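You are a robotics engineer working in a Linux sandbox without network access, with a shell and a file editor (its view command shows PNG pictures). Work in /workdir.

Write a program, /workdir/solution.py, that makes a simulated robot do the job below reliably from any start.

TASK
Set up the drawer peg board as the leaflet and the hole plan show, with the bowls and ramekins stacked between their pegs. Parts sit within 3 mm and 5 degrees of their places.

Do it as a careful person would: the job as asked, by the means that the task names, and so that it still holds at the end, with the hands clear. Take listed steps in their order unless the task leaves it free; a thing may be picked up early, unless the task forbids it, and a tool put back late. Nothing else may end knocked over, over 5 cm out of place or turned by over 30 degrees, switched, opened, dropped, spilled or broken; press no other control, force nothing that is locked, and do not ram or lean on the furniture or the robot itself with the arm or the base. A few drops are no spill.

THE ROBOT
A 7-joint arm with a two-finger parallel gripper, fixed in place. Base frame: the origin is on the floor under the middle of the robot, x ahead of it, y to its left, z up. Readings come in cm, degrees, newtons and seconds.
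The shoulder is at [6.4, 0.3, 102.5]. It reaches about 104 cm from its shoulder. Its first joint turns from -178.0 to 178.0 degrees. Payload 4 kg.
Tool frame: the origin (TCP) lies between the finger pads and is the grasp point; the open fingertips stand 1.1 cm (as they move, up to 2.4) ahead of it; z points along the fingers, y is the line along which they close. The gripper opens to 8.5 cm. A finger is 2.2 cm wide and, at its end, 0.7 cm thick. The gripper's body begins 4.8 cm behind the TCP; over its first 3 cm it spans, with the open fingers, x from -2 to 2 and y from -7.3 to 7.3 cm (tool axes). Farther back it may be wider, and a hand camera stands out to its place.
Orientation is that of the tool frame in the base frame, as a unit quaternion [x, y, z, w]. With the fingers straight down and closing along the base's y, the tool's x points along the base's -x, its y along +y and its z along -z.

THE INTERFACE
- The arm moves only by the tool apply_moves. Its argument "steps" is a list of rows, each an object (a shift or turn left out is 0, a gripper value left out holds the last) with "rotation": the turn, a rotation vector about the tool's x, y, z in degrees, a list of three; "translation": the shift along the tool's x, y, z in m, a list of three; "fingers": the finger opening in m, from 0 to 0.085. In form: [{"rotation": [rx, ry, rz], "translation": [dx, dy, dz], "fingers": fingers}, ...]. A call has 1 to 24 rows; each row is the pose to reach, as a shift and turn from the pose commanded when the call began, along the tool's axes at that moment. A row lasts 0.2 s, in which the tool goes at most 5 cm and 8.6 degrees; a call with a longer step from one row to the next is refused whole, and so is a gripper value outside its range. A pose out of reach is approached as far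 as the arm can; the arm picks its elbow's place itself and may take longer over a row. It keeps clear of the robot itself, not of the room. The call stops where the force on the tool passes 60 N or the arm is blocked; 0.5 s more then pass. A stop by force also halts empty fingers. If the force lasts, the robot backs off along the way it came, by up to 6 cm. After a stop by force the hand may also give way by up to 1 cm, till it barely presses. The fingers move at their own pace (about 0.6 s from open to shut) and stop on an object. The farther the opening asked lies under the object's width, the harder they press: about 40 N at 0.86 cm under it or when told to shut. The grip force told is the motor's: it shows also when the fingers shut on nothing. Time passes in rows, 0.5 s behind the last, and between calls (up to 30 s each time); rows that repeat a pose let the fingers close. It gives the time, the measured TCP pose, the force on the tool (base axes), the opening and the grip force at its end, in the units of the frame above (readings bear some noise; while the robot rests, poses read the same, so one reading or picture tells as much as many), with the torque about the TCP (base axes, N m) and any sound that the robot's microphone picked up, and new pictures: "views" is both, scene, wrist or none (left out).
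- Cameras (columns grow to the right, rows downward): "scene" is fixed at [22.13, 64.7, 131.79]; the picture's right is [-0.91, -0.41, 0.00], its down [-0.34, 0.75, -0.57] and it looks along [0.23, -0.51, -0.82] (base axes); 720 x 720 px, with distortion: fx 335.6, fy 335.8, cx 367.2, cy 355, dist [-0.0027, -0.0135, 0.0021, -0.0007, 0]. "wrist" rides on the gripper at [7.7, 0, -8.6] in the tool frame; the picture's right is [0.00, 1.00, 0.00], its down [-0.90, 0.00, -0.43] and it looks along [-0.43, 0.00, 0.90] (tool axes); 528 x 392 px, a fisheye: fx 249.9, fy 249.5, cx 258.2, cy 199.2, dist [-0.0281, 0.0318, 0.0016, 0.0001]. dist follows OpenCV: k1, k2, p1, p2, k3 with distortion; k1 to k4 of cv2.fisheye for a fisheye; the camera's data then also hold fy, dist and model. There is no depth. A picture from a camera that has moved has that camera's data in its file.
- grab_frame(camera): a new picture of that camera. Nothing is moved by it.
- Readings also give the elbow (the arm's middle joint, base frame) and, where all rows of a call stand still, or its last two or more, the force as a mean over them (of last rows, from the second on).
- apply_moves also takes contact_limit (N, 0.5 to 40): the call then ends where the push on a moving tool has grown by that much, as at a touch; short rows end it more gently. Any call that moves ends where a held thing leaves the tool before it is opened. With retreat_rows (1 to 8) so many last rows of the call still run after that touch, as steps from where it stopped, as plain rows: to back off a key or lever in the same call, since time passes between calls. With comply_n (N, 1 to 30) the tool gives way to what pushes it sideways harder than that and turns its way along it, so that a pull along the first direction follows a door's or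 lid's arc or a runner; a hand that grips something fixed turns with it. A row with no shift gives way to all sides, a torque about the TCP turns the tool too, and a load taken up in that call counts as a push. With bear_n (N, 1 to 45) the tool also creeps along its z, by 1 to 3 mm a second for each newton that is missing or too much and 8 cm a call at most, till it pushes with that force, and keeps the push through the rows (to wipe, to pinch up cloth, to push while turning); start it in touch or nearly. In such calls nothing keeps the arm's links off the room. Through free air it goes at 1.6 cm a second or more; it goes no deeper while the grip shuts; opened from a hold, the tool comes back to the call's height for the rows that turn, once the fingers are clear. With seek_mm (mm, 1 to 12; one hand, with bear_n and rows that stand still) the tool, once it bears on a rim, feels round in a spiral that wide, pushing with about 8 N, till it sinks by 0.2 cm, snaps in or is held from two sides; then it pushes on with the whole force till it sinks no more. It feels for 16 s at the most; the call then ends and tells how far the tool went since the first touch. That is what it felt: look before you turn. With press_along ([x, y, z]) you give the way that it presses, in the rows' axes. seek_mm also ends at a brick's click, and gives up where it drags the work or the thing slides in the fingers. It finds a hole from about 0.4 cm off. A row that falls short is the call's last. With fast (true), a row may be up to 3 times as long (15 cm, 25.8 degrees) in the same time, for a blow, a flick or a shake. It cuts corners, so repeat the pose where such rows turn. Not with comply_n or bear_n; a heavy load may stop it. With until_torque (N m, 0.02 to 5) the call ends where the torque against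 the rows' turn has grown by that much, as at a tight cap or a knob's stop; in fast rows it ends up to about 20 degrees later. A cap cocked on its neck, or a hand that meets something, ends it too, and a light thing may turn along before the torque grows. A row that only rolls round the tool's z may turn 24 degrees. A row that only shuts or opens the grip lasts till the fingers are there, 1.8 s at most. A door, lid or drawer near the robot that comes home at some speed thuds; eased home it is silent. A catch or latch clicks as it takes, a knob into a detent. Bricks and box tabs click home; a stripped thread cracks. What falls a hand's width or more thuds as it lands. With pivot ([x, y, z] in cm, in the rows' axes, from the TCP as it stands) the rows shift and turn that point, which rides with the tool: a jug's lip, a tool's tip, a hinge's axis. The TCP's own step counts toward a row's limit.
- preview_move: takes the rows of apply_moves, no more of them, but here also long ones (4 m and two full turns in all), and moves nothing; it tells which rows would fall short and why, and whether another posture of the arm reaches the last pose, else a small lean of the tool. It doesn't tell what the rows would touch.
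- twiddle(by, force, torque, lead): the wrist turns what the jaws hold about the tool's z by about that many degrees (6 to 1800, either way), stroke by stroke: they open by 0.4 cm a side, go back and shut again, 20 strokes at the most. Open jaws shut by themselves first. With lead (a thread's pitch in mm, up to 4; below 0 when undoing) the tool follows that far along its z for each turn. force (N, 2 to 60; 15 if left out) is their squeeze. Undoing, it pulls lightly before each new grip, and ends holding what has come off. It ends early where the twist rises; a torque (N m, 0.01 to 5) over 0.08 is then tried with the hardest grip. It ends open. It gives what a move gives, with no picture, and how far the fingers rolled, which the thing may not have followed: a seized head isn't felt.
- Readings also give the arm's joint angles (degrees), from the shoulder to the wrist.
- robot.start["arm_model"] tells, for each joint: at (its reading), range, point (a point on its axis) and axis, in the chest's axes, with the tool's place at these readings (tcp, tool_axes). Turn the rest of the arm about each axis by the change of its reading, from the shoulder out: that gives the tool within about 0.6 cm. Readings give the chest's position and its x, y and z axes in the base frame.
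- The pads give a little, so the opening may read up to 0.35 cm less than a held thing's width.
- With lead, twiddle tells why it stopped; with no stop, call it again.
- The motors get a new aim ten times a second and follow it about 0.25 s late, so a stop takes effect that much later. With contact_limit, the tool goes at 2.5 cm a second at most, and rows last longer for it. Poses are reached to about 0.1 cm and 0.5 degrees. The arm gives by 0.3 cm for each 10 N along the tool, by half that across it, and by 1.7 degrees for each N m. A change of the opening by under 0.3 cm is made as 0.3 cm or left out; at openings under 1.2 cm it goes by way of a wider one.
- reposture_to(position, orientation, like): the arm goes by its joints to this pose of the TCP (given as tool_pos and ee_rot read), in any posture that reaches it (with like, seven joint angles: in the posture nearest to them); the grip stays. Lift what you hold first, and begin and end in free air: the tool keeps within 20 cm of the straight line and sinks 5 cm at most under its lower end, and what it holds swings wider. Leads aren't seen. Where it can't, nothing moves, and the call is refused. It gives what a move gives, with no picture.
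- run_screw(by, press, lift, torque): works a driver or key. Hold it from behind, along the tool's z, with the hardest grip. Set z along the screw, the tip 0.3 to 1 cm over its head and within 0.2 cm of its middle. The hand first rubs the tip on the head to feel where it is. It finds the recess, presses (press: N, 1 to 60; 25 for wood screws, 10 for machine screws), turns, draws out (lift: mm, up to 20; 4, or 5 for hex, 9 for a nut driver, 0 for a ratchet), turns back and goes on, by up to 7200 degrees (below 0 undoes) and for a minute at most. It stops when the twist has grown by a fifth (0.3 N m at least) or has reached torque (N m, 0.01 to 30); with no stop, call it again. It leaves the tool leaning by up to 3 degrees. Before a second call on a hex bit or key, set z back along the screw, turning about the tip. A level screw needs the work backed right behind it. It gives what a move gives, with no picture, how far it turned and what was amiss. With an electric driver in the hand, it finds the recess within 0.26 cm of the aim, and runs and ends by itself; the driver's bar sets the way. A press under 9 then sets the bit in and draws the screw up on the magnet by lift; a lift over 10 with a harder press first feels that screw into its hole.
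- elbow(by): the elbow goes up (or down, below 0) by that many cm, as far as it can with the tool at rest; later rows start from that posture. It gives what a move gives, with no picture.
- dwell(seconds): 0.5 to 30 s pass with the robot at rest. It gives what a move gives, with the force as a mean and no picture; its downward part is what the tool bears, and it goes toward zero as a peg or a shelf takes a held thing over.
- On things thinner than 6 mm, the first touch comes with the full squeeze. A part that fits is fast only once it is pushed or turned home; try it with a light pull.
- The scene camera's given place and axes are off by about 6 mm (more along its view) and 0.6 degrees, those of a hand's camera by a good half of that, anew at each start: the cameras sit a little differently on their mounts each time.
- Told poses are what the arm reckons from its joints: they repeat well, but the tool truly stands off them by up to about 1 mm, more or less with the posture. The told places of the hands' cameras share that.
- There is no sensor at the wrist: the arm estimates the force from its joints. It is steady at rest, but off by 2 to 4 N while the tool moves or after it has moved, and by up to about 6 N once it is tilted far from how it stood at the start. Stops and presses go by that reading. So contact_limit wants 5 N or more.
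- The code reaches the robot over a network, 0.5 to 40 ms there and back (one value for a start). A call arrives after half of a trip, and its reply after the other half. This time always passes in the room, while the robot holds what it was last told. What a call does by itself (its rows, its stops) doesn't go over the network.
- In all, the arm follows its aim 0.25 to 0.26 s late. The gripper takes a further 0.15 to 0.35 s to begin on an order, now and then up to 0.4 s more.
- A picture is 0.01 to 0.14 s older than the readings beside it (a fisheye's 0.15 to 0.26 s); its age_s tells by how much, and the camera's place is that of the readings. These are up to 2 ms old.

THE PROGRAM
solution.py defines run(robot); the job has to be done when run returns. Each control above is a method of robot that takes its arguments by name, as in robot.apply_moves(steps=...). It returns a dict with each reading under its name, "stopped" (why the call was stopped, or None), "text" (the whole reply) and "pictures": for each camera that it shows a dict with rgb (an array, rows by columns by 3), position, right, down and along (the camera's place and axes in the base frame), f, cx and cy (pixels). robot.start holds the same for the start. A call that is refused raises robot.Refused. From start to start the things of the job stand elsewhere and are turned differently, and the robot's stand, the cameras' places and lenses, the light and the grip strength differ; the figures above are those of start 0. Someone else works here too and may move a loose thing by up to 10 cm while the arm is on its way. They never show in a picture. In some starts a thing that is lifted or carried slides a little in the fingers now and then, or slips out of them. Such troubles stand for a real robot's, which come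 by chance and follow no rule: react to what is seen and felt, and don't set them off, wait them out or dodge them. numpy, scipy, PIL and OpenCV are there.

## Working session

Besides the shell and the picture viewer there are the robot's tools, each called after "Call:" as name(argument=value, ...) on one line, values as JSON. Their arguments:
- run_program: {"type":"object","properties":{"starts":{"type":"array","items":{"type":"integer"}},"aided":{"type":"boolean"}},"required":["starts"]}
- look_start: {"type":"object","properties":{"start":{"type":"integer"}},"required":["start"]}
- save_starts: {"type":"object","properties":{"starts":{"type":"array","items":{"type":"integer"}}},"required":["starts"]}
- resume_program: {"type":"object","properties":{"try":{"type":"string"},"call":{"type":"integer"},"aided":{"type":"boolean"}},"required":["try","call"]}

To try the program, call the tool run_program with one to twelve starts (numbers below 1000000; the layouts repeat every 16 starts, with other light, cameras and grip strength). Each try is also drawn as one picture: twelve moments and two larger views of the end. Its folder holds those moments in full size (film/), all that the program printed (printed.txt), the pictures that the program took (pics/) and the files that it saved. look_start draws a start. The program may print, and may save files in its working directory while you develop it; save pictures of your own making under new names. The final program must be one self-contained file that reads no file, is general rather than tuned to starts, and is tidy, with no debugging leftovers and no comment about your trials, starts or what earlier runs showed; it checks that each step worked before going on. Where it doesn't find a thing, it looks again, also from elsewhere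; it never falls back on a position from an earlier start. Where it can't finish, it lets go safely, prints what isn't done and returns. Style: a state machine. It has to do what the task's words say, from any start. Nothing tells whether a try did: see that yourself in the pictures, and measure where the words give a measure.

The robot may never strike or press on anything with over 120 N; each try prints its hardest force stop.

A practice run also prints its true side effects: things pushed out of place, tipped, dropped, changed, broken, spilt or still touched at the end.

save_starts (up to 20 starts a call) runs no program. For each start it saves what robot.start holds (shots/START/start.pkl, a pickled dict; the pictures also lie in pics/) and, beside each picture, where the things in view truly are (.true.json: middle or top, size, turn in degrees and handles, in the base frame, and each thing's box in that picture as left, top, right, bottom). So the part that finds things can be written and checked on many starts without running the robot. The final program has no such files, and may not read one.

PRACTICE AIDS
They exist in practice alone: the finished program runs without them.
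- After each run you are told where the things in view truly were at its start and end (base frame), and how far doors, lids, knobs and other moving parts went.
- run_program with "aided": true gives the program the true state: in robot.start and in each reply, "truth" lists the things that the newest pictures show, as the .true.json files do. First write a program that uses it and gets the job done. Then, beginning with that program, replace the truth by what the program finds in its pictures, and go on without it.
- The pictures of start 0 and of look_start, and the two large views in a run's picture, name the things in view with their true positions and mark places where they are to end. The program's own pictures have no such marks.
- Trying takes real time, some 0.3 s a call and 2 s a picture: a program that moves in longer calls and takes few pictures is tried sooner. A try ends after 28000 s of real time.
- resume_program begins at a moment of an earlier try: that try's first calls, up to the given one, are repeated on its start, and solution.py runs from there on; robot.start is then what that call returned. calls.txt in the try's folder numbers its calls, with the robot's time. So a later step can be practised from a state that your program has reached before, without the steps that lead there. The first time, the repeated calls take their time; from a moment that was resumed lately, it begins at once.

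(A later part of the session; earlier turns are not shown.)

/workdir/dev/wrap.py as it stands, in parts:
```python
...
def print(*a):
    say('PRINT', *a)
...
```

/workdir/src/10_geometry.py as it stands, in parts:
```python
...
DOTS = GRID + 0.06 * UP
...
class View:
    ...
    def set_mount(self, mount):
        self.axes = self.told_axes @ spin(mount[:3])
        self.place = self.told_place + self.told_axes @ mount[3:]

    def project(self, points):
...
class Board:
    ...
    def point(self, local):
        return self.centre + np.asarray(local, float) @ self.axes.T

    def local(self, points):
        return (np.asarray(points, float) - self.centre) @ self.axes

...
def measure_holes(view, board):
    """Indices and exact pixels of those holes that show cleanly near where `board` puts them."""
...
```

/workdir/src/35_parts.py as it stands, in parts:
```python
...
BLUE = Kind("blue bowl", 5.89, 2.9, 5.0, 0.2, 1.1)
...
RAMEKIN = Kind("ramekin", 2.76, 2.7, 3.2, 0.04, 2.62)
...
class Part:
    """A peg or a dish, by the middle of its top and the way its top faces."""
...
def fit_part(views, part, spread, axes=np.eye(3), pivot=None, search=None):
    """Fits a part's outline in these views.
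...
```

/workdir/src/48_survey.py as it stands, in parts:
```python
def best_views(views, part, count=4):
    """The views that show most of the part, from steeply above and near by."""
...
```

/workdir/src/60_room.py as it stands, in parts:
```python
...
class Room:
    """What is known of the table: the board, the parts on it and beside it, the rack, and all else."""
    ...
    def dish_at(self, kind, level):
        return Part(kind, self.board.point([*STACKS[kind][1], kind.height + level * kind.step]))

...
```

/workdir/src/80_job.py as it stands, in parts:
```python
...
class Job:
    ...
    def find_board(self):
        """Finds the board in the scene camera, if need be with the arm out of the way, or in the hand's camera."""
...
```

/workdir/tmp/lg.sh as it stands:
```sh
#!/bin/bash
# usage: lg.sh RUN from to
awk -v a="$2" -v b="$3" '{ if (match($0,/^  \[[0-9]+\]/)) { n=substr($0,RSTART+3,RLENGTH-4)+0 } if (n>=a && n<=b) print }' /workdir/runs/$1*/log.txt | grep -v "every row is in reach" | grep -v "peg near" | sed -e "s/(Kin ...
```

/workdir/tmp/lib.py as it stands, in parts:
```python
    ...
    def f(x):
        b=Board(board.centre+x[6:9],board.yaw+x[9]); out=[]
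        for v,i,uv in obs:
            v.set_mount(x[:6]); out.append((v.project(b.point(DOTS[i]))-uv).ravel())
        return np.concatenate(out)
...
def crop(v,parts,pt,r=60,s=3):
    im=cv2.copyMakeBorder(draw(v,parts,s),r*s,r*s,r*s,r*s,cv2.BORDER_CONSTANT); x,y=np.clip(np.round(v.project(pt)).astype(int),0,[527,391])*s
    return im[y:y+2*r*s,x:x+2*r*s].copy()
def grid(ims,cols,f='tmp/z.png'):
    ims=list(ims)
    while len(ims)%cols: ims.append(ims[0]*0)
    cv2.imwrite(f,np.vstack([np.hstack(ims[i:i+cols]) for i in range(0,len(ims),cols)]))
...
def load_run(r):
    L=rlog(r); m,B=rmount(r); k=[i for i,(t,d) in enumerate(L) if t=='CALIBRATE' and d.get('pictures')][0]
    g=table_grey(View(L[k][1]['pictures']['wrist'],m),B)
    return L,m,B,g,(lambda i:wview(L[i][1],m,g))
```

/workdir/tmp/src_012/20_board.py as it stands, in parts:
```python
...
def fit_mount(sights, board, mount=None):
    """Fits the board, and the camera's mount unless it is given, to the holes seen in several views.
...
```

Call:
run_program(starts=[11,14,15,2,3,5,6,8], aided=true)

```text
start 11: the program ran to its end; ended at 274 s after 140 calls; force stops 0; side effects: none; picture: runs/018_start11/film.png
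truly, at the start (base frame, cm): drawer peg board middle [46.6, 54.6, 74.7], turned -39.0 degrees; drawer peg middle [11.7, 59.7, 78.9], turned -42.0 degrees; drawer peg middle [14.8, 56.8, 78.9], turned -42.0 degrees; drawer peg middle [17.9, 54.0, 78.9], turned -42.0 degrees; drawer peg middle [21.0, 51.2, 78.9], turned -42.0 degrees; drawer peg middle [24.1, 48.3, 78.9], turned -42.0 degrees; drawer peg middle [27.2, 45.5, 78.9], turned -42.0 degrees; drawer peg middle [30.3, 42.7, 78.9], turned -42.0 degrees; drawer peg middle [33.4, 39.9, 78.9], turned -42.0 degrees; drawer peg middle [36.5, 37.0, 78.9], turned -42.0 degrees; drawer peg middle [39.6, 34.2, 78.9], turned -42.0 degrees; drawer peg middle [42.7, 31.4, 78.9], turned -42.0 degrees; drawer peg middle [45.8, 28.6, 78.9], turned -42.0 degrees; blue dessert bowl middle [21.9, 69.3, 76.6], turned -45.0 degrees; blue dessert bowl middle [35.0, 84.5, 76.6], turned -63.0 degrees; teal dip bowl middle [55.5, 24.4, 76.0], turned -50.0 degrees
truly, at the end (base frame, cm): drawer peg board middle [46.6, 54.6, 74.7], turned -39.0 degrees; drawer peg middle [11.7, 59.6, 78.9], turned -42.0 degrees; drawer peg middle [14.8, 56.8, 78.9], turned -42.0 degrees; drawer peg middle [17.9, 54.0, 78.9], turned -42.0 degrees; drawer peg middle [29.3, 58.6, 79.0], turned -80.0 degrees; drawer peg middle [34.3, 64.8, 79.0], turned -106.0 degrees; drawer peg middle [27.1, 45.5, 78.9], turned -42.0 degrees; drawer peg middle [38.7, 51.1, 79.0], turned -112.0 degrees; drawer peg middle [43.6, 57.3, 79.0], turned 13.0 degrees; drawer peg middle [46.8, 54.9, 79.0], turned 78.0 degrees; drawer peg middle [53.1, 49.8, 79.0], turned 23.0 degrees; drawer peg middle [42.7, 31.4, 78.9], turned -42.0 degrees; drawer peg middle [45.8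, 28.6, 78.9], turned -42.0 degrees; blue dessert bowl middle [21.9, 69.3, 76.6], turned -45.0 degrees; blue dessert bowl middle [35.0, 84.5, 76.6], turned -63.0 degrees; teal dip bowl middle [55.5, 24.4, 76.0], turned -50.0 degrees
survey: seated 0 stacked [0, 0, 0] loose PPPPPPPPPPPPBBTTTRRR
PRINT Not done: peg in E5, peg in E7, peg in A8, peg in B7, peg in B9, peg in C8, blue bowl 1, blue bowl 2, teal bowl 1, teal bowl 2, teal bowl 3, ramekin 1, ramekin 2, ramekin 3.

start 14: the program ran to its end; ended at 1110 s after 647 calls; force stops 0; side effects: none; picture: runs/018_start14/film.png
truly, at the start (base frame, cm): drawer peg board middle [41.4, 44.0, 74.7], turned -45.0 degrees; drawer peg middle [17.4, 41.9, 78.9], turned -43.0 degrees; drawer peg middle [20.5, 39.0, 78.9], turned -43.0 degrees; drawer peg middle [23.6, 36.2, 78.9], turned -43.0 degrees; drawer peg middle [26.7, 33.3, 78.9], turned -43.0 degrees; drawer peg middle [29.8, 30.4, 78.9], turned -43.0 degrees; drawer peg middle [32.8, 27.6, 78.9], turned -43.0 degrees; drawer peg middle [35.9, 24.7, 78.9], turned -43.0 degrees; drawer peg middle [39.0, 21.9, 78.9], turned -43.0 degrees; drawer peg middle [42.1, 19.0, 78.9], turned -43.0 degrees; drawer peg middle [45.2, 16.2, 78.9], turned -43.0 degrees; drawer peg middle [48.2, 13.3, 78.9], turned -43.0 degrees; drawer peg middle [51.3, 10.4, 78.9], turned -43.0 degrees; blue dessert bowl middle [17.6, 57.5, 76.6], turned -45.0 degrees; blue dessert bowl middle [28.9, 68.3, 76.6], turned -45.0 degrees; teal dip bowl middle [55.8, 21.3, 76.0], turned -44.0 degrees
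truly, at the end (base frame, cm): drawer peg board middle [41.4, 44.0, 74.7], turned -45.0 degrees; drawer peg middle [24.6, 49.8, 79.0], turned -73.0 degrees; drawer peg middle [30.2, 55.5, 79.0], turned -82.0 degrees; drawer peg middle [38.7, 47.1, 79.0], turned -42.0 degrees; drawer peg middle [33.1, 41.4, 79.0], turned -101.0 degrees; drawer peg middle [41.6, 44.2, 79.0], turned -50.0 degrees; drawer peg middle [47.2, 49.9, 79.0], turned -43.0 degrees; drawer peg middle [47.3, 38.6, 79.0], turned 20.0 degrees; drawer peg middle [52.9, 44.3, 79.0], turned 29.0 degrees; drawer peg middle [44.5, 30.1, 79.0], turned 4.0 degrees; drawer peg middle [44.4, 35.8, 79.0], turned 10.0 degrees; drawer peg middle [50.1, 30.1, 79.0], turned 0.0 degrees; drawer peg middle [50.2, 35.8, 79.0], turned -71.0 degrees; blue dessert bowl middle [31.6, 48.4, 78.1], turned -64.0 degrees; blue dessert bowl middle [31.8, 48.4, 79.2], turned -162.0 degrees; teal dip bowl middle [47.2, 44.2, 77.5], turned -22.0 degrees
   setback SURVEY None -> SURVEY call 28
survey: seated 0 stacked [0, 0, 0] loose PPPPPPPPPPPPBBTTTRRR
   miss depth -1.57
   setback INSERT ('peg', 'C4') -> INSERT call 108
   miss depth -0.29
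   setback INSERT ('peg', 'C7') -> INSERT call 148
   setback SURVEY ('ramekin', 2) -> SURVEY call 509
   setback SURVEY ('ramekin', 2) -> SURVEY call 529
   setback SURVEY ('ramekin', 2) -> SURVEY call 548
survey: seated 12 stacked [2, 3, 0] loose 
   setback CHOOSE ('ramekin', 0) -> SURVEY call 575
   setback SURVEY ('ramekin', 0) -> SURVEY call 595
   setback SURVEY ('ramekin', 0) -> SURVEY call 615
survey: seated 12 stacked [2, 3, 3] loose 
b0:14,-10,-3 b0:-2,-7,-3 b1:22,-18,-2 b1:7,6,-1 t0:0,22,-2 t0:-2,-2,-2 t1:5,15,4 t1:5,-2,0 t2:17,-1,8 t2:7,-1,11
r0:4,6,-1 r1:1,5,11 r2:9,5,11 b1:8,5,-1 t2:5,-3,6 b1:7,6,-3 t2:5,-2,9 r2:6,4,10
PRINT The peg board is set up.

start 15: the program ran to its end; ended at 1084 s after 610 calls; force stops 0; side effects: none; picture: runs/018_start15/film.png
truly, at the start (base frame, cm): drawer peg board middle [53.5, 45.1, 74.7], turned -48.0 degrees; drawer peg middle [25.8, 45.7, 78.9], turned -49.0 degrees; drawer peg middle [28.6, 42.5, 78.9], turned -49.0 degrees; drawer peg middle [31.3, 39.3, 78.9], turned -49.0 degrees; drawer peg middle [34.1, 36.1, 78.9], turned -49.0 degrees; drawer peg middle [36.8, 33.0, 78.9], turned -49.0 degrees; drawer peg middle [39.5, 29.8, 78.9], turned -49.0 degrees; drawer peg middle [42.3, 26.6, 78.9], turned -49.0 degrees; drawer peg middle [45.0, 23.4, 78.9], turned -49.0 degrees; drawer peg middle [47.8, 20.2, 78.9], turned -49.0 degrees; drawer peg middle [50.5, 17.1, 78.9], turned -49.0 degrees; drawer peg middle [53.3, 13.9, 78.9], turned -49.0 degrees; drawer peg middle [56.0, 10.7, 78.9], turned -49.0 degrees; blue dessert bowl middle [25.5, 58.7, 76.6], turned -45.0 degrees; blue dessert bowl middle [38.5, 69.5, 76.6], turned -53.0 degrees; teal dip bowl middle [66.4,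 20.6, 76.0], turned -42.0 degrees
truly, at the end (base frame, cm): drawer peg board middle [53.5, 45.1, 74.7], turned -48.0 degrees; drawer peg middle [43.0, 57.1, 79.0], turned -40.0 degrees; drawer peg middle [37.0, 51.7, 79.0], turned -84.0 degrees; drawer peg middle [59.7, 50.7, 79.0], turned -64.0 degrees; drawer peg middle [51.0, 48.2, 79.0], turned -119.0 degrees; drawer peg middle [45.2, 42.8, 79.0], turned -114.0 degrees; drawer peg middle [53.7, 45.3, 79.0], turned 72.0 degrees; drawer peg middle [59.1, 39.3, 79.0], turned 16.0 degrees; drawer peg middle [65.1, 44.7, 79.0], turned -36.0 degrees; drawer peg middle [55.9, 31.0, 79.0], turned 12.0 degrees; drawer peg middle [56.1, 36.7, 79.0], turned 2.0 degrees; drawer peg middle [61.6, 30.8, 79.0], turned -9.0 degrees; drawer peg middle [61.9, 36.4, 79.0], turned -79.0 degrees; blue dessert bowl middle [44.0, 50.0, 78.1], turned -60.0 degrees; blue dessert bowl middle [44.1, 50.0, 79.2], turned -109.0 degrees; teal dip bowl middle [59.4, 45.0, 77.5], turned -18.0 degrees
survey: seated 0 stacked [0, 0, 0] loose PPPPPPPPPPPPBBTTTRRR
   halted: stopped in row 5: the held thing left the tool; the commanded pose is now the measured one
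   setback GRASP ('blue bowl', 1) -> RECOVER call 289
survey: seated 12 stacked [1, 0, 0] loose BTTTRRR
   setback GRASP ('teal bowl', 1) -> SURVEY call 366
survey: seated 12 stacked [2, 1, 0] loose TTRRR
   setback NUDGE ('teal bowl', 1) -> CHECK_DISH call 415
   setback NUDGE ('teal bowl', 1) -> CHECK_DISH call 419
   setback NUDGE ('teal bowl', 1) -> CHECK_DISH call 423
   setback NUDGE ('teal bowl', 1) -> CHECK_DISH call 427
   halted: stopped in row 5: the held thing left the tool; the commanded pose is now the measured one
   setback GRASP ('teal bowl', 2) -> RECOVER call 439
survey: seated 12 stacked [2, 2, 0] loose TRRR
   slid teal bowl 0.55 0.53 477
   setback CARRY ('teal bowl', 2) -> CARRY call 477
   relay to [30.   -5.    0.39]
   slid teal bowl 0.27 0.68 498
survey: seated 12 stacked [2, 3, 3] loose 
b0:-15,3,-2 b0:-16,5,-3 b0:-14,5,-3 b0:-9,7,-3 b0:-9,6,-1 b1:1,10,-1 t0:1,3,1 b1:2,10,-1 t0:1,3,-2 t1:-5,20,4
t1:-5,19,4 t1:-5,19,4 t1:-6,19,3 t1:-6,19,5 b1:2,9,-1 t1:-5,19,3 t2:1,10,8 r0:-5,4,1 r1:-12,6,4 r2:-7,3,11
b1:2,9,-0 t2:2,12,7 r2:-5,4,11
PRINT The peg board is set up.

start 2: the program ran to its end; ended at 650 s after 470 calls; force stops 0; side effects: none; picture: runs/018_start2/film.png
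truly, at the start (base frame, cm): drawer peg board middle [47.7, 31.4, 74.7], turned -44.0 degrees; drawer peg middle [14.9, 36.4, 78.9], turned -42.0 degrees; drawer peg middle [18.0, 33.6, 78.9], turned -42.0 degrees; drawer peg middle [21.1, 30.7, 78.9], turned -42.0 degrees; drawer peg middle [24.2, 27.9, 78.9], turned -42.0 degrees; drawer peg middle [27.3, 25.1, 78.9], turned -42.0 degrees; drawer peg middle [30.4, 22.3, 78.9], turned -42.0 degrees; drawer peg middle [33.5, 19.4, 78.9], turned -42.0 degrees; drawer peg middle [36.6, 16.6, 78.9], turned -42.0 degrees; drawer peg middle [39.7, 13.8, 78.9], turned -42.0 degrees; drawer peg middle [42.8, 11.0, 78.9], turned -42.0 degrees; drawer peg middle [46.0, 8.1, 78.9], turned -42.0 degrees; drawer peg middle [49.1, 5.3, 78.9], turned -42.0 degrees; blue dessert bowl middle [23.3, 47.2, 76.6], turned -54.0 degrees; blue dessert bowl middle [34.2, 57.3, 76.6], turned 41.0 degrees; teal dip bowl middle [60.5, 8.8, 76.0], turned -45.0 degrees
truly, at the end (base frame, cm): drawer peg board middle [47.7, 31.4, 74.7], turned -44.0 degrees; drawer peg middle [56.6, 23.3, 79.0], turned -133.0 degrees; drawer peg middle [56.7, 17.6, 79.0], turned -137.0 degrees; drawer peg middle [36.4, 42.7, 79.0], turned -121.0 degrees; drawer peg middle [30.8, 36.9, 79.0], turned -99.0 degrees; drawer peg middle [50.9, 23.2, 79.0], turned -61.0 degrees; drawer peg middle [45.0, 34.3, 79.0], turned 21.0 degrees; drawer peg middle [39.5, 28.5, 79.0], turned 28.0 degrees; drawer peg middle [47.9, 31.6, 79.0], turned -55.0 degrees; drawer peg middle [53.7, 26.1, 79.0], turned -4.0 degrees; drawer peg middle [53.5, 37.4, 79.0], turned 2.0 degrees; drawer peg middle [59.2, 31.8, 79.0], turned 7.0 degrees; drawer peg middle [51.0, 17.5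, 79.0], turned -34.0 degrees; blue dessert bowl middle [37.9, 35.6, 78.1], turned -154.0 degrees; blue dessert bowl middle [37.9, 35.5, 79.2], turned -67.0 degrees; teal dip bowl middle [35.1, 57.7, 76.0], turned -82.0 degrees
halted: it found no way there; nothing moved
   setback RECOVER ('teal bowl', 0) -> RECOVER call 354
   halted: it found no way there; nothing moved
   setback RECOVER ('teal bowl', 0) -> RECOVER call 357
   halted: it found no way there; nothing moved
   setback RECOVER ('teal bowl', 0) -> RECOVER call 360
   halted: it found no way there; nothing moved
   setback RECOVER ('teal bowl', 0) -> RECOVER call 363
   halted: it found no way there; nothing moved
   setback RECOVER ('teal bowl', 0) -> RECOVER call 366
   halted: it found no way there; nothing moved
   setback RECOVER ('teal bowl', 0) -> RECOVER call 369
   halted: it found no way there; nothing moved
   setback RECOVER ('teal bowl', 0) -> RECOVER call 373
   halted: it found no way there; nothing moved
   setback RECOVER ('teal bowl', 0) -> RECOVER call 376
   halted: it found no way there; nothing moved
   setback RECOVER ('teal bowl', 0) -> RECOVER call 379
   halted: it found no way there; nothing moved
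   setback RECOVER ('teal bowl', 0) -> RECOVER call 382
   halted: it found no way there; nothing moved
   setback RECOVER ('teal bowl', 0) -> RECOVER call 385
   halted: it found no way there; nothing moved
   setback RECOVER ('teal bowl', 0) -> RECOVER call 388
   halted: it found no way there; nothing moved
   setback RECOVER ('teal bowl', 0) -> RECOVER call 392
   halted: it found no way there; nothing moved
   setback RECOVER ('teal bowl', 0) -> RECOVER call 395
   halted: it found no way there; nothing moved
   setback RECOVER ('teal bowl', 0) -> RECOVER call 398
   halted: it found no way there; nothing moved
   setback RECOVER ('teal bowl', 0) -> RECOVER call 401
   halted: it found no way there; nothing moved
   setback RECOVER ('teal bowl', 0) -> RECOVER call 404
   halted: it found no way there; nothing moved
   setback RECOVER ('teal bowl', 0) -> RECOVER call 407
   halted: it found no way there; nothing moved
   setback RECOVER ('teal bowl', 0) -> RECOVER call 410
   halted: it found no way there; nothing moved
   setback RECOVER ('teal bowl', 0) -> RECOVER call 413
   halted: it found no way there; nothing moved
   setback RECOVER ('teal bowl', 0) -> RECOVER call 416
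   halted: it found no way there; nothing moved
   setback RECOVER ('teal bowl', 0) -> RECOVER call 419
   halted: it found no way there; nothing moved
   setback RECOVER ('teal bowl', 0) -> RECOVER call 422
b0:-4,-6,-1 b1:7,-8,-2
PRINT Not done: teal bowl 1, teal bowl 2, teal bowl 3, ramekin 1, ramekin 2, ramekin 3.

start 3: the program ran to its end; ended at 827 s after 470 calls; force stops 0; side effects: none; picture: runs/018_start3/film.png
truly, at the start (base frame, cm): drawer peg board middle [40.8, 48.5, 74.7], turned -52.0 degrees; drawer peg middle [9.6, 50.8, 78.9], turned -47.0 degrees; drawer peg middle [12.4, 47.7, 78.9], turned -47.0 degrees; drawer peg middle [15.3, 44.6, 78.9], turned -47.0 degrees; drawer peg middle [18.1, 41.5, 78.9], turned -47.0 degrees; drawer peg middle [21.0, 38.4, 78.9], turned -47.0 degrees; drawer peg middle [23.8, 35.3, 78.9], turned -47.0 degrees; drawer peg middle [26.7, 32.3, 78.9], turned -47.0 degrees; drawer peg middle [29.5, 29.2, 78.9], turned -47.0 degrees; drawer peg middle [32.4, 26.1, 78.9], turned -47.0 degrees; drawer peg middle [35.2, 23.0, 78.9], turned -47.0 degrees; drawer peg middle [38.1, 19.9, 78.9], turned -47.0 degrees; drawer peg middle [40.9, 16.8, 78.9], turned -47.0 degrees; blue dessert bowl middle [14.8, 62.2, 76.6], turned -45.0 degrees; blue dessert bowl middle [26.2, 77.3, 76.6], turned -35.0 degrees; teal dip bowl middle [52.2, 22.9, 76.0], turned -48.0 degrees
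truly, at the end (base frame, cm): drawer peg board middle [40.8, 48.5, 74.7], turned -52.0 degrees; drawer peg middle [48.4, 39.2, 79.0], turned -35.0 degrees; drawer peg middle [31.0, 61.2, 79.0], turned -91.0 degrees; drawer peg middle [24.8, 56.3, 79.0], turned -89.0 degrees; drawer peg middle [47.7, 33.6, 79.0], turned -84.0 degrees; drawer peg middle [32.2, 46.8, 79.0], turned -79.0 degrees; drawer peg middle [38.5, 51.8, 79.0], turned -88.0 degrees; drawer peg middle [41.0, 48.6, 79.0], turned -67.0 degrees; drawer peg middle [45.9, 42.4, 79.0], turned -106.0 degrees; drawer peg middle [47.3, 53.6, 79.0], turned 20.0 degrees; drawer peg middle [52.2, 47.3, 79.0], turned 27.0 degrees; drawer peg middle [42.1, 34.3, 79.0], turned 18.0 degrees; drawer peg middle [42.7, 39.9, 79.0], turned -21.0 degrees; blue dessert bowl middle [31.7, 54.1, 78.1], turned -103.0 degrees; blue dessert bowl middle [31.5, 54.0, 79.2], turned -41.0 degrees; teal dip bowl middle [46.6, 48.1, 77.5], turned -36.0 degrees
survey: seated 0 stacked [0, 0, 0] loose PPPPPPPPPPPPBBTTTRRR
   slid blue bowl 0.36 0.75 266
survey: seated 12 stacked [2, 3, 3] loose 
b0:-21,9,-3 b0:-9,10,-4 b1:-5,-11,-2 t0:-8,6,1 t1:-6,26,3 t1:-4,3,4 t2:-29,-7,4 t2:-4,-6,5 r0:1,3,-2 r1:-2,4,4
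r2:9,-0,4 b1:-5,-11,-2 t2:-4,-5,5 r2:7,0,2
PRINT The peg board is set up.

start 5: the program ran to its end; ended at 1016 s after 558 calls; force stops 0; side effects: none; picture: runs/018_start5/film.png
truly, at the start (base frame, cm): drawer peg board middle [39.6, 38.5, 74.7], turned -48.0 degrees; drawer peg middle [9.0, 46.8, 78.9], turned -45.0 degrees; drawer peg middle [12.0, 43.8, 78.9], turned -45.0 degrees; drawer peg middle [14.9, 40.8, 78.9], turned -45.0 degrees; drawer peg middle [17.9, 37.9, 78.9], turned -45.0 degrees; drawer peg middle [20.9, 34.9, 78.9], turned -45.0 degrees; drawer peg middle [23.8, 31.9, 78.9], turned -45.0 degrees; drawer peg middle [26.8, 28.9, 78.9], turned -45.0 degrees; drawer peg middle [29.7, 25.9, 78.9], turned -45.0 degrees; drawer peg middle [32.7, 23.0, 78.9], turned -45.0 degrees; drawer peg middle [35.7, 20.0, 78.9], turned -45.0 degrees; drawer peg middle [38.6, 17.0, 78.9], turned -45.0 degrees; drawer peg middle [41.6, 14.0, 78.9], turned -45.0 degrees; blue dessert bowl middle [15.6, 55.3, 76.6], turned -46.0 degrees; blue dessert bowl middle [25.7, 65.2, 76.6], turned -50.0 degrees; teal dip bowl middle [52.7, 15.0, 76.0], turned -46.0 degrees
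truly, at the end (base frame, cm): drawer peg board middle [39.6, 38.5, 74.7], turned -48.0 degrees; drawer peg middle [47.7, 29.7, 79.0], turned -148.0 degrees; drawer peg middle [47.4, 24.1, 79.0], turned -131.0 degrees; drawer peg middle [29.2, 50.7, 79.0], turned -82.0 degrees; drawer peg middle [23.2, 45.4, 79.0], turned -77.0 degrees; drawer peg middle [42.1, 30.0, 79.0], turned -71.0 degrees; drawer peg middle [31.1, 36.3, 79.0], turned -100.0 degrees; drawer peg middle [37.1, 41.6, 79.0], turned -104.0 degrees; drawer peg middle [39.7, 38.7, 79.0], turned 68.0 degrees; drawer peg middle [45.1, 32.7, 79.0], turned 15.0 degrees; drawer peg middle [45.8, 44.0, 79.0], turned 21.0 degrees; drawer peg middle [51.1, 38.0, 79.0], turned -10.0 degrees; drawer peg middle [41.7, 24.4, 79.0], turned -26.0 degrees; blue dessert bowl middle [30.1, 43.5, 78.1], turned -175.0 degrees; blue dessert bowl middle [30.1, 43.6, 79.2], turned -172.0 degrees; teal dip bowl middle [45.5, 38.3, 77.5], turned -52.0 degrees
survey: seated 0 stacked [0, 0, 0] loose PPPPPPPPPPPPBBTTTRRR
   halted: stopped in row 14: the held thing left the tool; the commanded pose is now the measured one
   setback CARRY ('peg', 'E7') -> RECOVER call 153
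survey: seated 7 stacked [0, 0, 0] loose PPPPBBTTTRRRp
   examined [6.56 2.81 1.06] 90 68 0.93 ['truth-mine [-0.03 -0.01 -0.05] tilt 90']
   relay to [25.    5.   -0.52]
   examined [24.8   5.39 -0.38] 90 31 0.97 ['truth-mine [-0.05 -0.04 -0.1 ] tilt 90']
   slid blue bowl 0.23 0.97 335
survey: seated 12 stacked [2, 3, 3] loose 
b0:-9,15,-3 b0:-3,-3,-2 b1:-12,0,-2 t0:8,7,-4 t1:14,-3,1 t2:19,-5,7 t2:-2,2,8 r0:-5,6,-6 r1:0,9,4 r2:1,7,12
b1:-12,1,-1 t2:-3,2,7 r2:-0,7,14
PRINT The peg board is set up.

start 6: the program ran to its end; ended at 951 s after 535 calls; force stops 0; side effects: none; picture: runs/018_start6/film.png
truly, at the start (base frame, cm): drawer peg board middle [54.1, 5.3, 74.7], turned -92.0 degrees; drawer peg middle [36.0, 28.6, 78.9], turned -90.0 degrees; drawer peg middle [36.0, 24.4, 78.9], turned -90.0 degrees; drawer peg middle [36.0, 20.2, 78.9], turned -90.0 degrees; drawer peg middle [36.0, 16.0, 78.9], turned -90.0 degrees; drawer peg middle [36.1, 11.8, 78.9], turned -90.0 degrees; drawer peg middle [36.1, 7.6, 78.9], turned -90.0 degrees; drawer peg middle [36.1, 3.4, 78.9], turned -90.0 degrees; drawer peg middle [36.2, -0.8, 78.9], turned -90.0 degrees; drawer peg middle [36.2, -5.0, 78.9], turned -90.0 degrees; drawer peg middle [36.2, -9.2, 78.9], turned -90.0 degrees; drawer peg middle [36.3, -13.4, 78.9], turned -90.0 degrees; drawer peg middle [36.3, -17.6, 78.9], turned -90.0 degrees; blue dessert bowl middle [49.1, 32.5, 76.6], turned -92.0 degrees; blue dessert bowl middle [64.5, 33.5, 76.6], turned -90.0 degrees; teal dip bowl middle [49.6, -20.6, 76.0], turned -107.0 degrees
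truly, at the end (base frame, cm): drawer peg board middle [54.1, 5.3, 74.7], turned -92.0 degrees; drawer peg middle [54.0, -6.7, 79.0], turned 165.0 degrees; drawer peg middle [54.9, 21.3, 79.0], turned -130.0 degrees; drawer peg middle [46.9, 21.6, 79.0], turned -126.0 degrees; drawer peg middle [49.9, -10.6, 79.0], turned -148.0 degrees; drawer peg middle [54.5, 9.3, 79.0], turned -129.0 degrees; drawer peg middle [46.5, 9.5, 79.0], turned -151.0 degrees; drawer peg middle [54.4, 5.3, 79.0], turned 21.0 degrees; drawer peg middle [54.1, -2.7, 79.0], turned -30.0 degrees; drawer peg middle [62.4, 5.0, 79.0], turned -25.0 degrees; drawer peg middle [62.2, -2.9, 79.0], turned -25.0 degrees; drawer peg middle [46.0, -6.5, 79.0], turned -39.0 degrees; drawer peg middle [50.2, -2.5, 79.0], turned -62.0 degrees; blue dessert bowl middle [50.7, 15.5, 78.1], turned 138.0 degrees; blue dessert bowl middle [50.6, 15.3, 79.2], turned 148.0 degrees; teal dip bowl middle [58.3, 1.2, 77.5], turned -113.0 degrees
survey: seated 0 stacked [0, 0, 0] loose PPPPPPPPPPPPBBTTTRRR
   halted: stopped in row 5: the held thing left the tool; the commanded pose is now the measured one
   setback GRASP ('teal bowl', 2) -> RECOVER call 347
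survey: seated 12 stacked [2, 2, 0] loose TRRR
   moved teal bowl [-6.46  3.35  0.  ]
   setback APPROACH ('teal bowl', 2) -> CHOOSE call 388
survey: seated 12 stacked [2, 3, 3] loose 
b0:-2,-0,-4 b1:9,-8,-3 t0:-0,9,-3 t1:-6,20,1 t1:-7,-5,4 b1:9,-8,-2 t1:-7,-6,3 t2:2,8,5 r0:-1,-5,-9 r1:3,3,5
r2:7,4,5 b1:9,-9,-1 t2:4,8,5 r2:7,2,8
PRINT The peg board is set up.

start 8: the program ran to its end; ended at 1097 s after 623 calls; force stops 0; side effects: none; picture: runs/018_start8/film.png
truly, at the start (base frame, cm): drawer peg board middle [49.4, 38.3, 74.7], turned -46.0 degrees; drawer peg middle [17.1, 40.7, 78.9], turned -44.0 degrees; drawer peg middle [20.1, 37.8, 78.9], turned -44.0 degrees; drawer peg middle [23.2, 34.9, 78.9], turned -44.0 degrees; drawer peg middle [26.2, 31.9, 78.9], turned -44.0 degrees; drawer peg middle [29.2, 29.0, 78.9], turned -44.0 degrees; drawer peg middle [32.2, 26.1, 78.9], turned -44.0 degrees; drawer peg middle [35.2, 23.1, 78.9], turned -44.0 degrees; drawer peg middle [38.2, 20.2, 78.9], turned -44.0 degrees; drawer peg middle [41.2, 17.3, 78.9], turned -44.0 degrees; drawer peg middle [44.2, 14.3, 78.9], turned -44.0 degrees; drawer peg middle [47.2, 11.4, 78.9], turned -44.0 degrees; drawer peg middle [50.2, 8.5, 78.9], turned -44.0 degrees; blue dessert bowl middle [25.5, 51.6, 76.6], turned -45.0 degrees; blue dessert bowl middle [36.1, 62.2, 76.6], turned -45.0 degrees; teal dip bowl middle [62.2, 13.6, 76.0], turned -58.0 degrees
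truly, at the end (base frame, cm): drawer peg board middle [49.4, 38.3, 74.7], turned -46.0 degrees; drawer peg middle [57.9, 29.9, 79.0], turned -136.0 degrees; drawer peg middle [57.8, 24.2, 79.0], turned -115.0 degrees; drawer peg middle [32.7, 44.4, 79.0], turned -70.0 degrees; drawer peg middle [38.4, 50.0, 79.0], turned -103.0 degrees; drawer peg middle [46.8, 41.4, 79.0], turned -52.0 degrees; drawer peg middle [41.0, 35.8, 79.0], turned 15.0 degrees; drawer peg middle [49.6, 38.5, 79.0], turned -41.0 degrees; drawer peg middle [55.3, 44.1, 79.0], turned -33.0 degrees; drawer peg middle [55.1, 32.7, 79.0], turned -12.0 degrees; drawer peg middle [60.9, 38.3, 79.0], turned -6.0 degrees; drawer peg middle [52.1, 24.3, 79.0], turned -1.0 degrees; drawer peg middle [52.2, 29.9, 79.0], turned -24.0 degrees; blue dessert bowl middle [39.7, 42.9, 78.1], turned -160.0 degrees; blue dessert bowl middle [39.7, 42.8, 79.2], turned 92.0 degrees; teal dip bowl middle [55.3, 38.5, 77.5], turned -27.0 degrees
survey: seated 0 stacked [0, 0, 0] loose PPPPPPPPPPPPBBTTTRRR
   slid blue bowl 0.37 0.9 235
   slid blue bowl 0.5 0.97 271
   setback CARRY ('blue bowl', 1) -> CARRY call 271
   relay to [-30.  -0.   1.]
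   slid blue bowl 1.2 0.76 292
   setback CARRY ('blue bowl', 1) -> CARRY call 292
   relay to [-30.  -0.   1.]
   moved blue bowl [-0.94 -0.05  0.  ]
   setback APPROACH ('blue bowl', 1) -> CHOOSE call 305
   slid teal bowl 0.23 0.59 396
   setback SURVEY ('ramekin', 2) -> SURVEY call 494
   setback SURVEY ('ramekin', 2) -> SURVEY call 513
   setback SURVEY ('ramekin', 2) -> SURVEY call 532
   setback SURVEY ('ramekin', 2) -> SURVEY call 552
   setback SURVEY ('ramekin', 2) -> SURVEY call 571
   setback SURVEY ('ramekin', 2) -> SURVEY call 591
survey: seated 12 stacked [2, 3, 3] loose 
b0:-30,-4,-3 b0:-4,-2,-4 b1:15,-9,-2 b1:1,-9,-3 t0:-0,11,-2 t1:14,-0,1 t2:-5,-10,5 r0:6,2,11 r1:-3,7,11 r2:-0,1,11
b1:3,-9,-3 t2:-6,-9,7 r2:-2,2,9
PRINT The peg board is set up.
```

```bash
cd /workdir && tmp/lg.sh 018_start11 122 140 170 | cut -c1-170 | tail -24; grep -n -m3 -B14 "halted" runs/018_start2/log.txt | grep -v "every row" | cut -c1-260 | head -50
```

```text
  [127] n=2 t=245.6 p=[53.0, 49.72, 82.69] F=[-0.2, -2.0, 1.2] op=3.04 q=[42, 59, -12, 51, 11, 65, 0]   
  [128] n=5 t=247.2 p=[52.99, 49.75, 85.3] F=[1.1, -1.4, -0.5] op=3.04 q=[42, 58, -12, 49, 10, 68, 0]   
  [129] n=5 t=248.7 p=[52.93, 49.71, 88.97] F=[0.1, -0.5, -0.1] op=3.04 q=[42, 56, -12, 46, 10, 73, 0] PIC  
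## CHECK_PEG ('peg', 'C7')
   placed C7 [ 0.04 -0.12 -0.27] 0.33 [0.86 1.   0.95] ['truth-mine [0.13 0.04 0.28] tilt 0']
## CHOOSE ('peg', 'C7')
## APPROACH ('peg', 'E5')
  [131] n=12 t=252.2 p=[27.12, 45.59, 87.3] F=[1.1, -1.0, 0.4] op=3.45 q=[54, 30, -15, 106, 14, 31, -12] PIC  
   found [ 0.02 -0.02  0.  ] (array([0.92]), array([27.16, 45.53, 83.37]), ['truth-mine [ 0.04 -0.03  0.03] tilt 0'])
## GRASP ('peg', 'E5')
  [132] n=4 t=253.7 p=[27.12, 45.5, 86.2] F=[-0.4, -1.0, 0.3] op=3.41 q=[54, 31, -14, 107, 15, 29, -12]   
  [133] n=9 t=256.0 p=[27.16, 45.59, 82.58] F=[0.0, -1.2, 0.4] op=3.41 q=[56, 34, -12, 109, 16, 23, -14]   
  [134] n=2 t=257.3 p=[27.16, 45.59, 82.6] F=[-0.1, -1.2, 0.7] op=1.96 q=[56, 34, -12, 109, 16, 23, -14]   
  [135] n=4 t=258.7 p=[27.17, 45.57, 84.11] F=[1.2, -1.7, 0.5] op=1.96 q=[56, 33, -13, 108, 16, 26, -13]   
  [136] n=5 t=260.2 p=[27.11, 45.55, 94.51] F=[1.1, -0.8, -1.6] op=1.96 q=[52, 24, -18, 100, 11, 43, -9]   
## CARRY ('peg', 'E5')
## GIVE_UP ('peg', 'E5')
## LET_GO ('peg', 'E5')
  [137] n=24 t=268.6 p=[27.14, 45.58, 82.6] F=[-0.4, -1.4, -0.3] op=1.96 q=[56, 34, -12, 109, 17, 23, -14]  stopped in row 22: the force on the tool changed by as much as
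  [138] n=2 t=269.9 p=[27.14, 45.58, 82.6] F=[-0.3, -0.9, -0.9] op=3.04 q=[56, 34, -12, 109, 17, 23, -14]   
  [139] n=7 t=271.9 p=[27.19, 45.55, 92.62] F=[-0.3, -1.3, -1.3] op=3.04 q=[52, 25, -18, 102, 12, 40, -9]   
## PARK ('peg', 'E5')
PRINT Not done: peg in E5, peg in E7, peg in A8, peg in B7, peg in B9, peg in C8, blue bowl 1, blue bowl 2, teal bowl 1, teal bowl 2, teal bowl 3, ramekin 1, ramekin 2, r
  [140] n=7 t=273.8 p=[31.31, 33.85, 106.03] F=[-0.4, -0.1, -0.6] op=3.04 q=[42, 17, -16, 85, 5, 79, -3]   
533-   found [-0.05  0.01  0.  ] (array([0.98]), array([60.37,  8.85, 77.78]), ['truth-mine [ 0.13 -0.05  0.02] tilt 0'])
534-  [285] apply_ n=13 t=524.1 p=[53.61, 7.76, 82.01] F=[-1.1, -1.1, -1.4] op=2.6 q=[-3, 34, -16, 131, 154, 18, -61]   
535-  [286] apply_ n=5 t=525.7 p=[53.63, 7.76, 82.04] F=[-1.1, -1.1, -1.3] op=2.6 q=[-3, 34, -16, 131, 154, 18, -61] PIC  
536-   found [ 0.08 -0.04  0.  ] (array([0.88]), array([60.45,  8.81, 77.78]), ['truth-mine [ 0.05 -0.01  0.02] tilt 0'])
537-## GRASP ('teal bowl', 0)
538-  [287] apply_ n=9 t=528.1 p=[55.54, 7.97, 79.03] F=[-1.3, -1.3, -1.0] op=2.6 q=[-4, 40, -17, 128, 155, 22, -60]   
539-  [288] apply_ n=2 t=529.4 p=[55.53, 7.97, 79.03] F=[-1.6, -1.3, -1.0] op=0.48 q=[-4, 40, -17, 128, 154, 22, -60]   
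540-  [289] apply_ n=4 t=530.7 p=[55.59, 8.0, 80.61] F=[-1.5, -1.3, -1.9] op=0.48 q=[-3, 37, -16, 127, 153, 18, -59]   
541-  [290] apply_ n=5 t=532.3 p=[55.57, 7.98, 90.92] F=[-1.4, 1.3, -2.7] op=0.48 q=[15, 20, 8, 123, 144, -5, -54]   
542-## CARRY ('teal bowl', 0)
544-  [292] apply_ n=17 t=536.7 p=[45.07, 11.42, 95.77] F=[-0.8, 0.6, -1.1] op=0.48 q=[61, 18, 62, 113, 150, -52, -150]   
545-  [293] elbow n=0 t=537.9 p=[45.06, 11.36, 95.77] F=[-0.8, -0.2, -0.8] op=0.48 q=[54, 16, 52, 113, 155, -50, -155]   ['out of reach, approached as far as the arm can: row 1']
546-  [294] apply_ n=14 t=541.1 p=[45.0, 16.27, 95.73] F=[0.8, 1.2, -2.4] op=0.48 q=[60, 68, 114, 102, 111, -117, -175]   ['out of reach, approached as far as the arm can: row 11 (row 11: joint 6, 7 at its end (1 is at the shoulder); short by 0.7 cm and 3.0 de
547:   halted: the arm fell short
548-   setback CARRY ('teal bowl', 0) -> RECOVER call 294
549-## RECOVER ('teal bowl', 0)
550-  [295] elbow n=0 t=542.0 p=[45.0, 16.24, 95.75] F=[0.8, 1.2, -2.4] op=0.48 q=[60, 68, 114, 102, 111, -117, -175]   ['out of reach, approached as far as the arm can: row 1']
551-  [296] apply_ n=2 t=542.9 p=[45.0, 16.24, 95.75] F=[0.8, 1.4, -2.5] op=0.48 q=[60, 68, 114, 102, 111, -117, -175]   
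553-  [298] elbow n=0 t=543.8 p=[45.0, 16.24, 95.75] F=[0.9, 1.2, -2.4] op=0.48 q=[60, 68, 114, 102, 111, -117, -175]   ['out of reach, approached as far as the arm can: row 1']
554-  [299] apply_ n=13 t=546.9 p=[39.86, 25.42, 105.99] F=[0.0, -0.7, -1.7] op=0.48 q=[86, 45, 102, 87, 135, -101, -133]   
555-  REFUSED reposture_to it found no way there; nothing moved
556:   halted: it found no way there; nothing moved
557-   setback RECOVER ('teal bowl', 0) -> RECOVER call 299
558-## RECOVER ('teal bowl', 0)
559-  [300] elbow n=0 t=549.5 p=[39.87, 25.39, 106.01] F=[1.7, -1.0, -1.1] op=0.48 q=[71, 19, 48, 86, 166, -81, -165]   ['out of reach, approached as far as the arm can: row 1']
560-  [301] apply_ n=2 t=550.4 p=[39.86, 25.39, 105.98] F=[1.7, -0.9, -1.2] op=0.48 q=[71, 19, 48, 86, 166, -81, -165]   
562-  [303] apply_ n=2 t=551.4 p=[39.86, 25.4, 106.04] F=[1.4, -0.9, -0.9] op=0.48 q=[71, 19, 48, 86, 166, -81, -165]   
563-  REFUSED reposture_to it found no way there; nothing moved
564:   halted: it found no way there; nothing moved
```

```bash
cd /workdir && cat > tmp/t37.py <<'E'
exec(open('tmp/lib.py').read())
for r,ends in (('018_start14',(28,509,575)),('018_start8',(494,))):
  L,m,B,g,V=load_run(r)
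  for e in ends:
    idx=[i for i in range(e-26,e+1) if L[i][0]=='SURVEY' and L[i][1].get('pictures')][-12:]
    views=[V(i) for i in idx]; bv=best_views(views,Part(BLUE,B.centre))
    boards=[B]+[f[0] for v in bv if (f:=find_board(v,B.centre,32,12))]
    for b in boards:
        s=[(v,*measure_holes(v,b)) for v in bv]; _,bb,mis=fit_mount(s,b,m)
        res=np.concatenate([np.linalg.norm(v.project(bb.point(DOTS[h]))-p,axis=1) for v,h,p in s])
        print(r,e,B.local(b.centre),[len(x[1]) for x in s],round(mis,2),np.percentile(res,[50,80,95]))
    if e==575:
        room=Room(B); 
        for lev in (2,1,0):
            pl=room.dish_at(RAMEKIN,lev); vs=best_views(views,pl); d=fit_part(vs,pl,(1,1,1,0,0,0)); print(lev,(d.top-pl.top)@B.axes,d.shares.mean(1))
        pl=room.dish_at(RAMEKIN,2); vs=best_views(views,pl); d=fit_part(vs,pl,(1,1,1,0,0,0))
        grid([crop(v,[d],pl.top,45,4) for v in vs],4)
E
python3 tmp/t37.py
```

```text
018_start14 28 [0. 0. 0.] [37, 37, 31, 45] 0.56 [0.54 0.98 1.2 ]
018_start14 28 [ 0.02 -0.01 -0.07] [37, 37, 31, 45] 0.56 [0.54 0.98 1.2 ]
018_start14 28 [-0.04  0.04 -0.01] [37, 37, 31, 45] 0.56 [0.54 0.98 1.2 ]
018_start14 28 [-0.1   0.03 -0.06] [37, 37, 31, 45] 0.56 [0.54 0.98 1.2 ]
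018_start14 28 [-0.12 -0.18 -0.09] [37, 37, 31, 45] 0.56 [0.54 0.98 1.2 ]
018_start14 509 [0. 0. 0.] [12, 9, 11, 5] 1.04 [1.03 1.15 2.16]
018_start14 575 [0. 0. 0.] [19, 18, 8, 8] 0.49 [0.38 0.74 1.46]
018_start14 575 [ 0.01 -0.02 -0.06] [19, 18, 8, 8] 0.49 [0.38 0.75 1.47]
018_start14 575 [ 0.01 -0.06 -0.09] [19, 18, 8, 8] 0.49 [0.38 0.75 1.47]
2 [-0.03 -0.01  0.  ] [0.48 0.46 0.61 0.46]
1 [-0.04 -0.02  2.63] [0.48 0.47 0.61 0.46]
0 [ 0.18 -0.2   2.56] [0.32 0.07 0.08 0.14]
018_start8 494 [0. 0. 0.] [17, 18, 10, 8] 0.5 [0.36 0.62 1.29]
018_start8 494 [-0.06 -0.07 -0.07] [17, 18, 10, 8] 0.5 [0.36 0.63 1.3 ]
018_start8 494 [-0.06 -0.06 -0.04] [17, 18, 10, 8] 0.5 [0.36 0.62 1.3 ]
```

View /workdir/tmp/z.png

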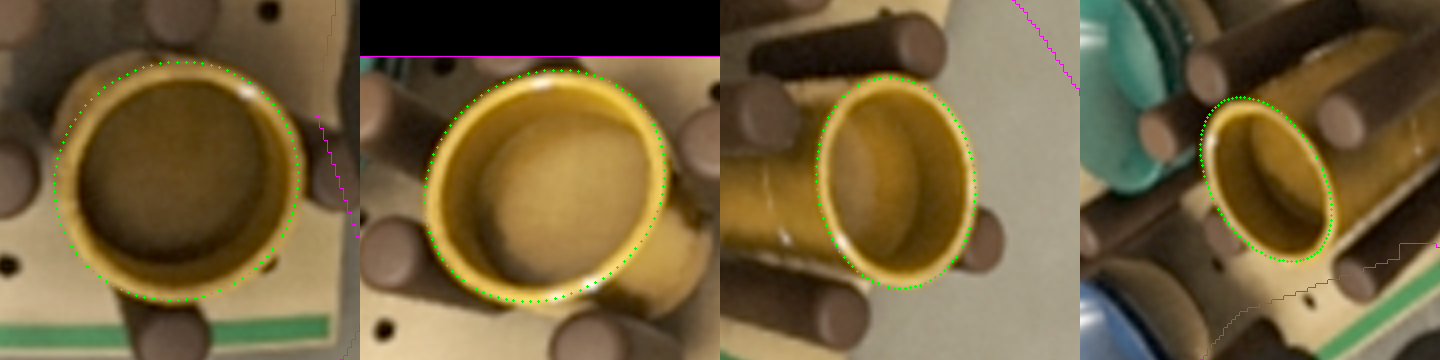

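```bash
cd /workdir && grep -h "^cal" runs/018*/log.txt; cat > tmp/t38.py <<'E'
exec(open('tmp/lib.py').read())
for r,e in (('018_start14',28),('018_start8',None),('018_start3',None)):
    L,m,B,g,V=load_run(r)
    idx=[i for i in range(30) if L[i][0] in('SURVEY','CALIBRATE') and L[i][1].get('pictures')]
    for i in idx:
        v=V(i); h,p=measure_holes(v,B)
        if len(h)<20: continue
        r0=v.project(B.point(DOTS[h]))-p
        def f(x):
            v.set_mount(m+np.r_[0,0,0,x]); return (v.project(B.point(DOTS[h]))-p).ravel()
        s=least_squares(f,np.zeros(3),loss='soft_l1',f_scale=0.3)
        print(r[4:],i,len(h),r0.mean(0),'shift',v.told_axes@s.x,round(np.percentile(np.abs(s.fun),80),2),[round(q) for q in L[i][1]['joint angles']],L[i][1]['pictures']['wrist'].get('age_s'))
E
python3 tmp/t38.py
```

```text
cal [-0.07 -0.14 -0.08] [ 0.04  0.19 -0.45] 0.15
cal [-0.09  0.09 -0.65] [ 0.16  0.17 -0.5 ] 0.16
cal [-0.05  0.32 -0.22] [-0.1  -0.16 -0.12] 0.16
cal [-0.12  0.07 -0.06] [-0.18  0.36 -0.14] 0.17
cal [ 0.08  0.17 -0.14] [ 0.3  -0.29 -0.34] 0.16
cal [ 0.12 -0.22  0.15] [0.02 0.01 0.12] 0.18
cal [-0.02 -0.01 -0.48] [ 0.25  0.02 -0.28] 0.14
cal [-0.1  -0.03 -0.12] [-0.14  0.17  0.04] 0.11
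start14 5 40 [0.02 0.07] shift [-0.   -0.01 -0.02] 0.09 [51, 23, -1, 97, 1, 40, 0] 0.194
start14 6 35 [0.04 0.12] shift [ 0.02 -0.01 -0.01] 0.13 [34, 41, -23, 80, 17, 62, 78] 0.195
start14 7 42 [-0.06 -0.02] shift [-0.  0. -0.] 0.12 [72, 43, 12, 79, 18, 64, -19] 0.209
start14 8 33 [ 0.12 -0.04] shift [ 0.   -0.02  0.02] 0.11 [68, 40, 22, 80, -15, 63, -78] 0.214
start14 9 43 [-0.09 -0.11] shift [0.   0.01 0.01] 0.12 [31, 44, -12, 78, -18, 65, 20] 0.205
start14 11 31 [0.53 0.52] shift [ 0.04 -0.09  0.04] 0.07 [56, 12, -13, 103, 3, 66, -2] 0.206
start14 13 35 [-1.05  1.16] shift [-0.05 -0.29 -0.14] 0.1 [82, 27, -22, 85, 13, 60, -12] 0.21
start14 14 36 [-0.8   1.06] shift [-0.03 -0.25 -0.11] 0.1 [76, 27, -22, 85, 12, 60, -6] 0.207
start14 19 37 [0.16 0.17] shift [ 0.01 -0.03 -0.01] 0.13 [52, 14, -4, 118, 14, 13, -16] 0.209
start14 20 37 [-0.16 -0.27] shift [0.   0.04 0.02] 0.13 [34, 15, -15, 117, 7, 13, -2] 0.213
start14 22 25 [-0.48 -1.15] shift [0.17 0.1  0.09] 0.09 [20, 18, -2, 107, 5, 24, -7] 0.194
start14 23 30 [-0.5  -1.39] shift [0.22 0.12 0.09] 0.13 [9, 19, -7, 107, 0, 24, 4] 0.211
start14 25 45 [-0.37 -1.15] shift [0.21 0.05 0.07] 0.07 [14, 17, -4, 98, 2, 55, -5] 0.198
start14 26 45 [-0.39 -1.13] shift [0.22 0.04 0.08] 0.07 [8, 17, -3, 98, 0, 55, 3] 0.215
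start14 28 21 [ 0.42 -0.86] shift [ 0.14 -0.01  0.08] 0.11 [24, 8, -15, 107, 2, 65, -2] 0.206
start8 5 41 [0.02 0.02] shift [ 0.   -0.    0.02] 0.09 [42, 24, 1, 95, -1, 42, 1] 0.157
start8 6 33 [-0.04 -0.03] shift [-0.   -0.   -0.01] 0.08 [26, 43, -20, 75, 15, 65, 80] 0.188
start8 7 43 [ 0.02 -0.03] shift [0. 0. 0.] 0.1 [61, 44, 13, 76, 17, 66, -18] 0.182
start8 8 33 [-0.03  0.04] shift [0.   0.   0.01] 0.09 [58, 41, 23, 77, -16, 65, -77] 0.176
start8 9 42 [0.01 0.01] shift [-0.   -0.   -0.01] 0.11 [23, 44, -9, 75, -20, 68, 20] 0.183
start8 11 23 [0.29 0.58] shift [ 0.01 -0.09 -0.03] 0.08 [46, 11, -10, 104, 2, 65, -1] 0.159
start8 13 37 [-0.96  0.98] shift [-0.1  -0.22 -0.13] 0.11 [71, 21, -24, 95, 11, 56, -13] 0.17
start8 14 44 [-0.87  0.87] shift [-0.09 -0.2  -0.12] 0.1 [64, 21, -23, 94, 10, 56, -5] 0.167
start8 16 23 [-0.86  0.87] shift [-0.05 -0.16 -0.21] 0.08 [68, 23, -13, 101, 16, 27, -16] 0.166
start8 19 39 [-0.01  0.13] shift [-0.01 -0.01 -0.02] 0.11 [42, 16, -4, 115, 11, 14, -13] 0.176
start8 20 37 [ 0.19 -0.04] shift [ 0.02 -0.02  0.  ] 0.09 [25, 16, -14, 115, 5, 14, 0] 0.159
start8 23 24 [-0.36 -1.13] shift [0.2  0.03 0.09] 0.08 [4, 25, -5, 97, 0, 28, 4] 0.176
start8 25 44 [-0.27 -0.97] shift [ 0.19 -0.    0.06] 0.09 [8, 25, -2, 87, 1, 58, -3] 0.179
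start8 26 44 [-0.3  -1.07] shift [0.21 0.01 0.05] 0.1 [2, 25, -1, 86, 0, 58, 4] 0.172
start8 28 26 [ 0.33 -0.66] shift [ 0.11 -0.04  0.05] 0.07 [17, 13, -11, 102, 3, 66, -2] 0.156
start3 5 41 [0.14 0.01] shift [ 0.01 -0.01 -0.01] 0.09 [55, 27, 0, 90, 0, 44, 1] 0.22
start3 6 38 [-0.04  0.07] shift [ 0.   -0.01  0.01] 0.13 [40, 43, -22, 75, 16, 65, 79] 0.245
start3 7 43 [-0.07 -0.08] shift [-0.    0.02  0.03] 0.08 [74, 46, 12, 72, 18, 68, -18] 0.248
start3 8 36 [ 0.03 -0.  ] shift [-0.   -0.    0.01] 0.14 [69, 44, 20, 71, -15, 67, -79] 0.237
start3 9 40 [-0.11 -0.  ] shift [-0.02  0.   -0.04] 0.14 [36, 47, -13, 71, -17, 68, 18] 0.229
start3 11 36 [0.12 0.11] shift [ 0.   -0.02  0.03] 0.11 [62, 20, -12, 92, 4, 69, -3] 0.231
start3 13 39 [-0.1  -0.19] shift [ 0.05 -0.   -0.09] 0.08 [85, 39, -17, 64, 13, 69, -10] 0.247
start3 14 34 [-0.02 -0.16] shift [ 0.04  0.   -0.06] 0.07 [80, 39, -18, 64, 12, 69, -4] 0.25
start3 19 38 [-0.21 -0.33] shift [-0.02  0.04  0.1 ] 0.67 [56, 18, -4, 112, 11, 15, -13] 0.251
start3 20 38 [0.01 0.11] shift [-0.01 -0.01 -0.  ] 0.09 [41, 19, -13, 112, 6, 15, -2] 0.234
start3 22 39 [0.24 0.18] shift [-0.01 -0.04 -0.03] 0.09 [26, 15, 0, 113, 4, 22, -6] 0.223
start3 23 44 [0.31 0.41] shift [-0.04 -0.08 -0.03] 0.1 [14, 15, -5, 112, -3, 22, 7] 0.239
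start3 25 45 [0.01 0.1 ] shift [-0.   -0.05  0.05] 0.1 [20, 12, -2, 105, 2, 52, -4] 0.235
start3 26 42 [0.1  0.06] shift [-0.   -0.04  0.02] 0.11 [14, 12, -1, 105, -1, 52, 5] 0.252
```

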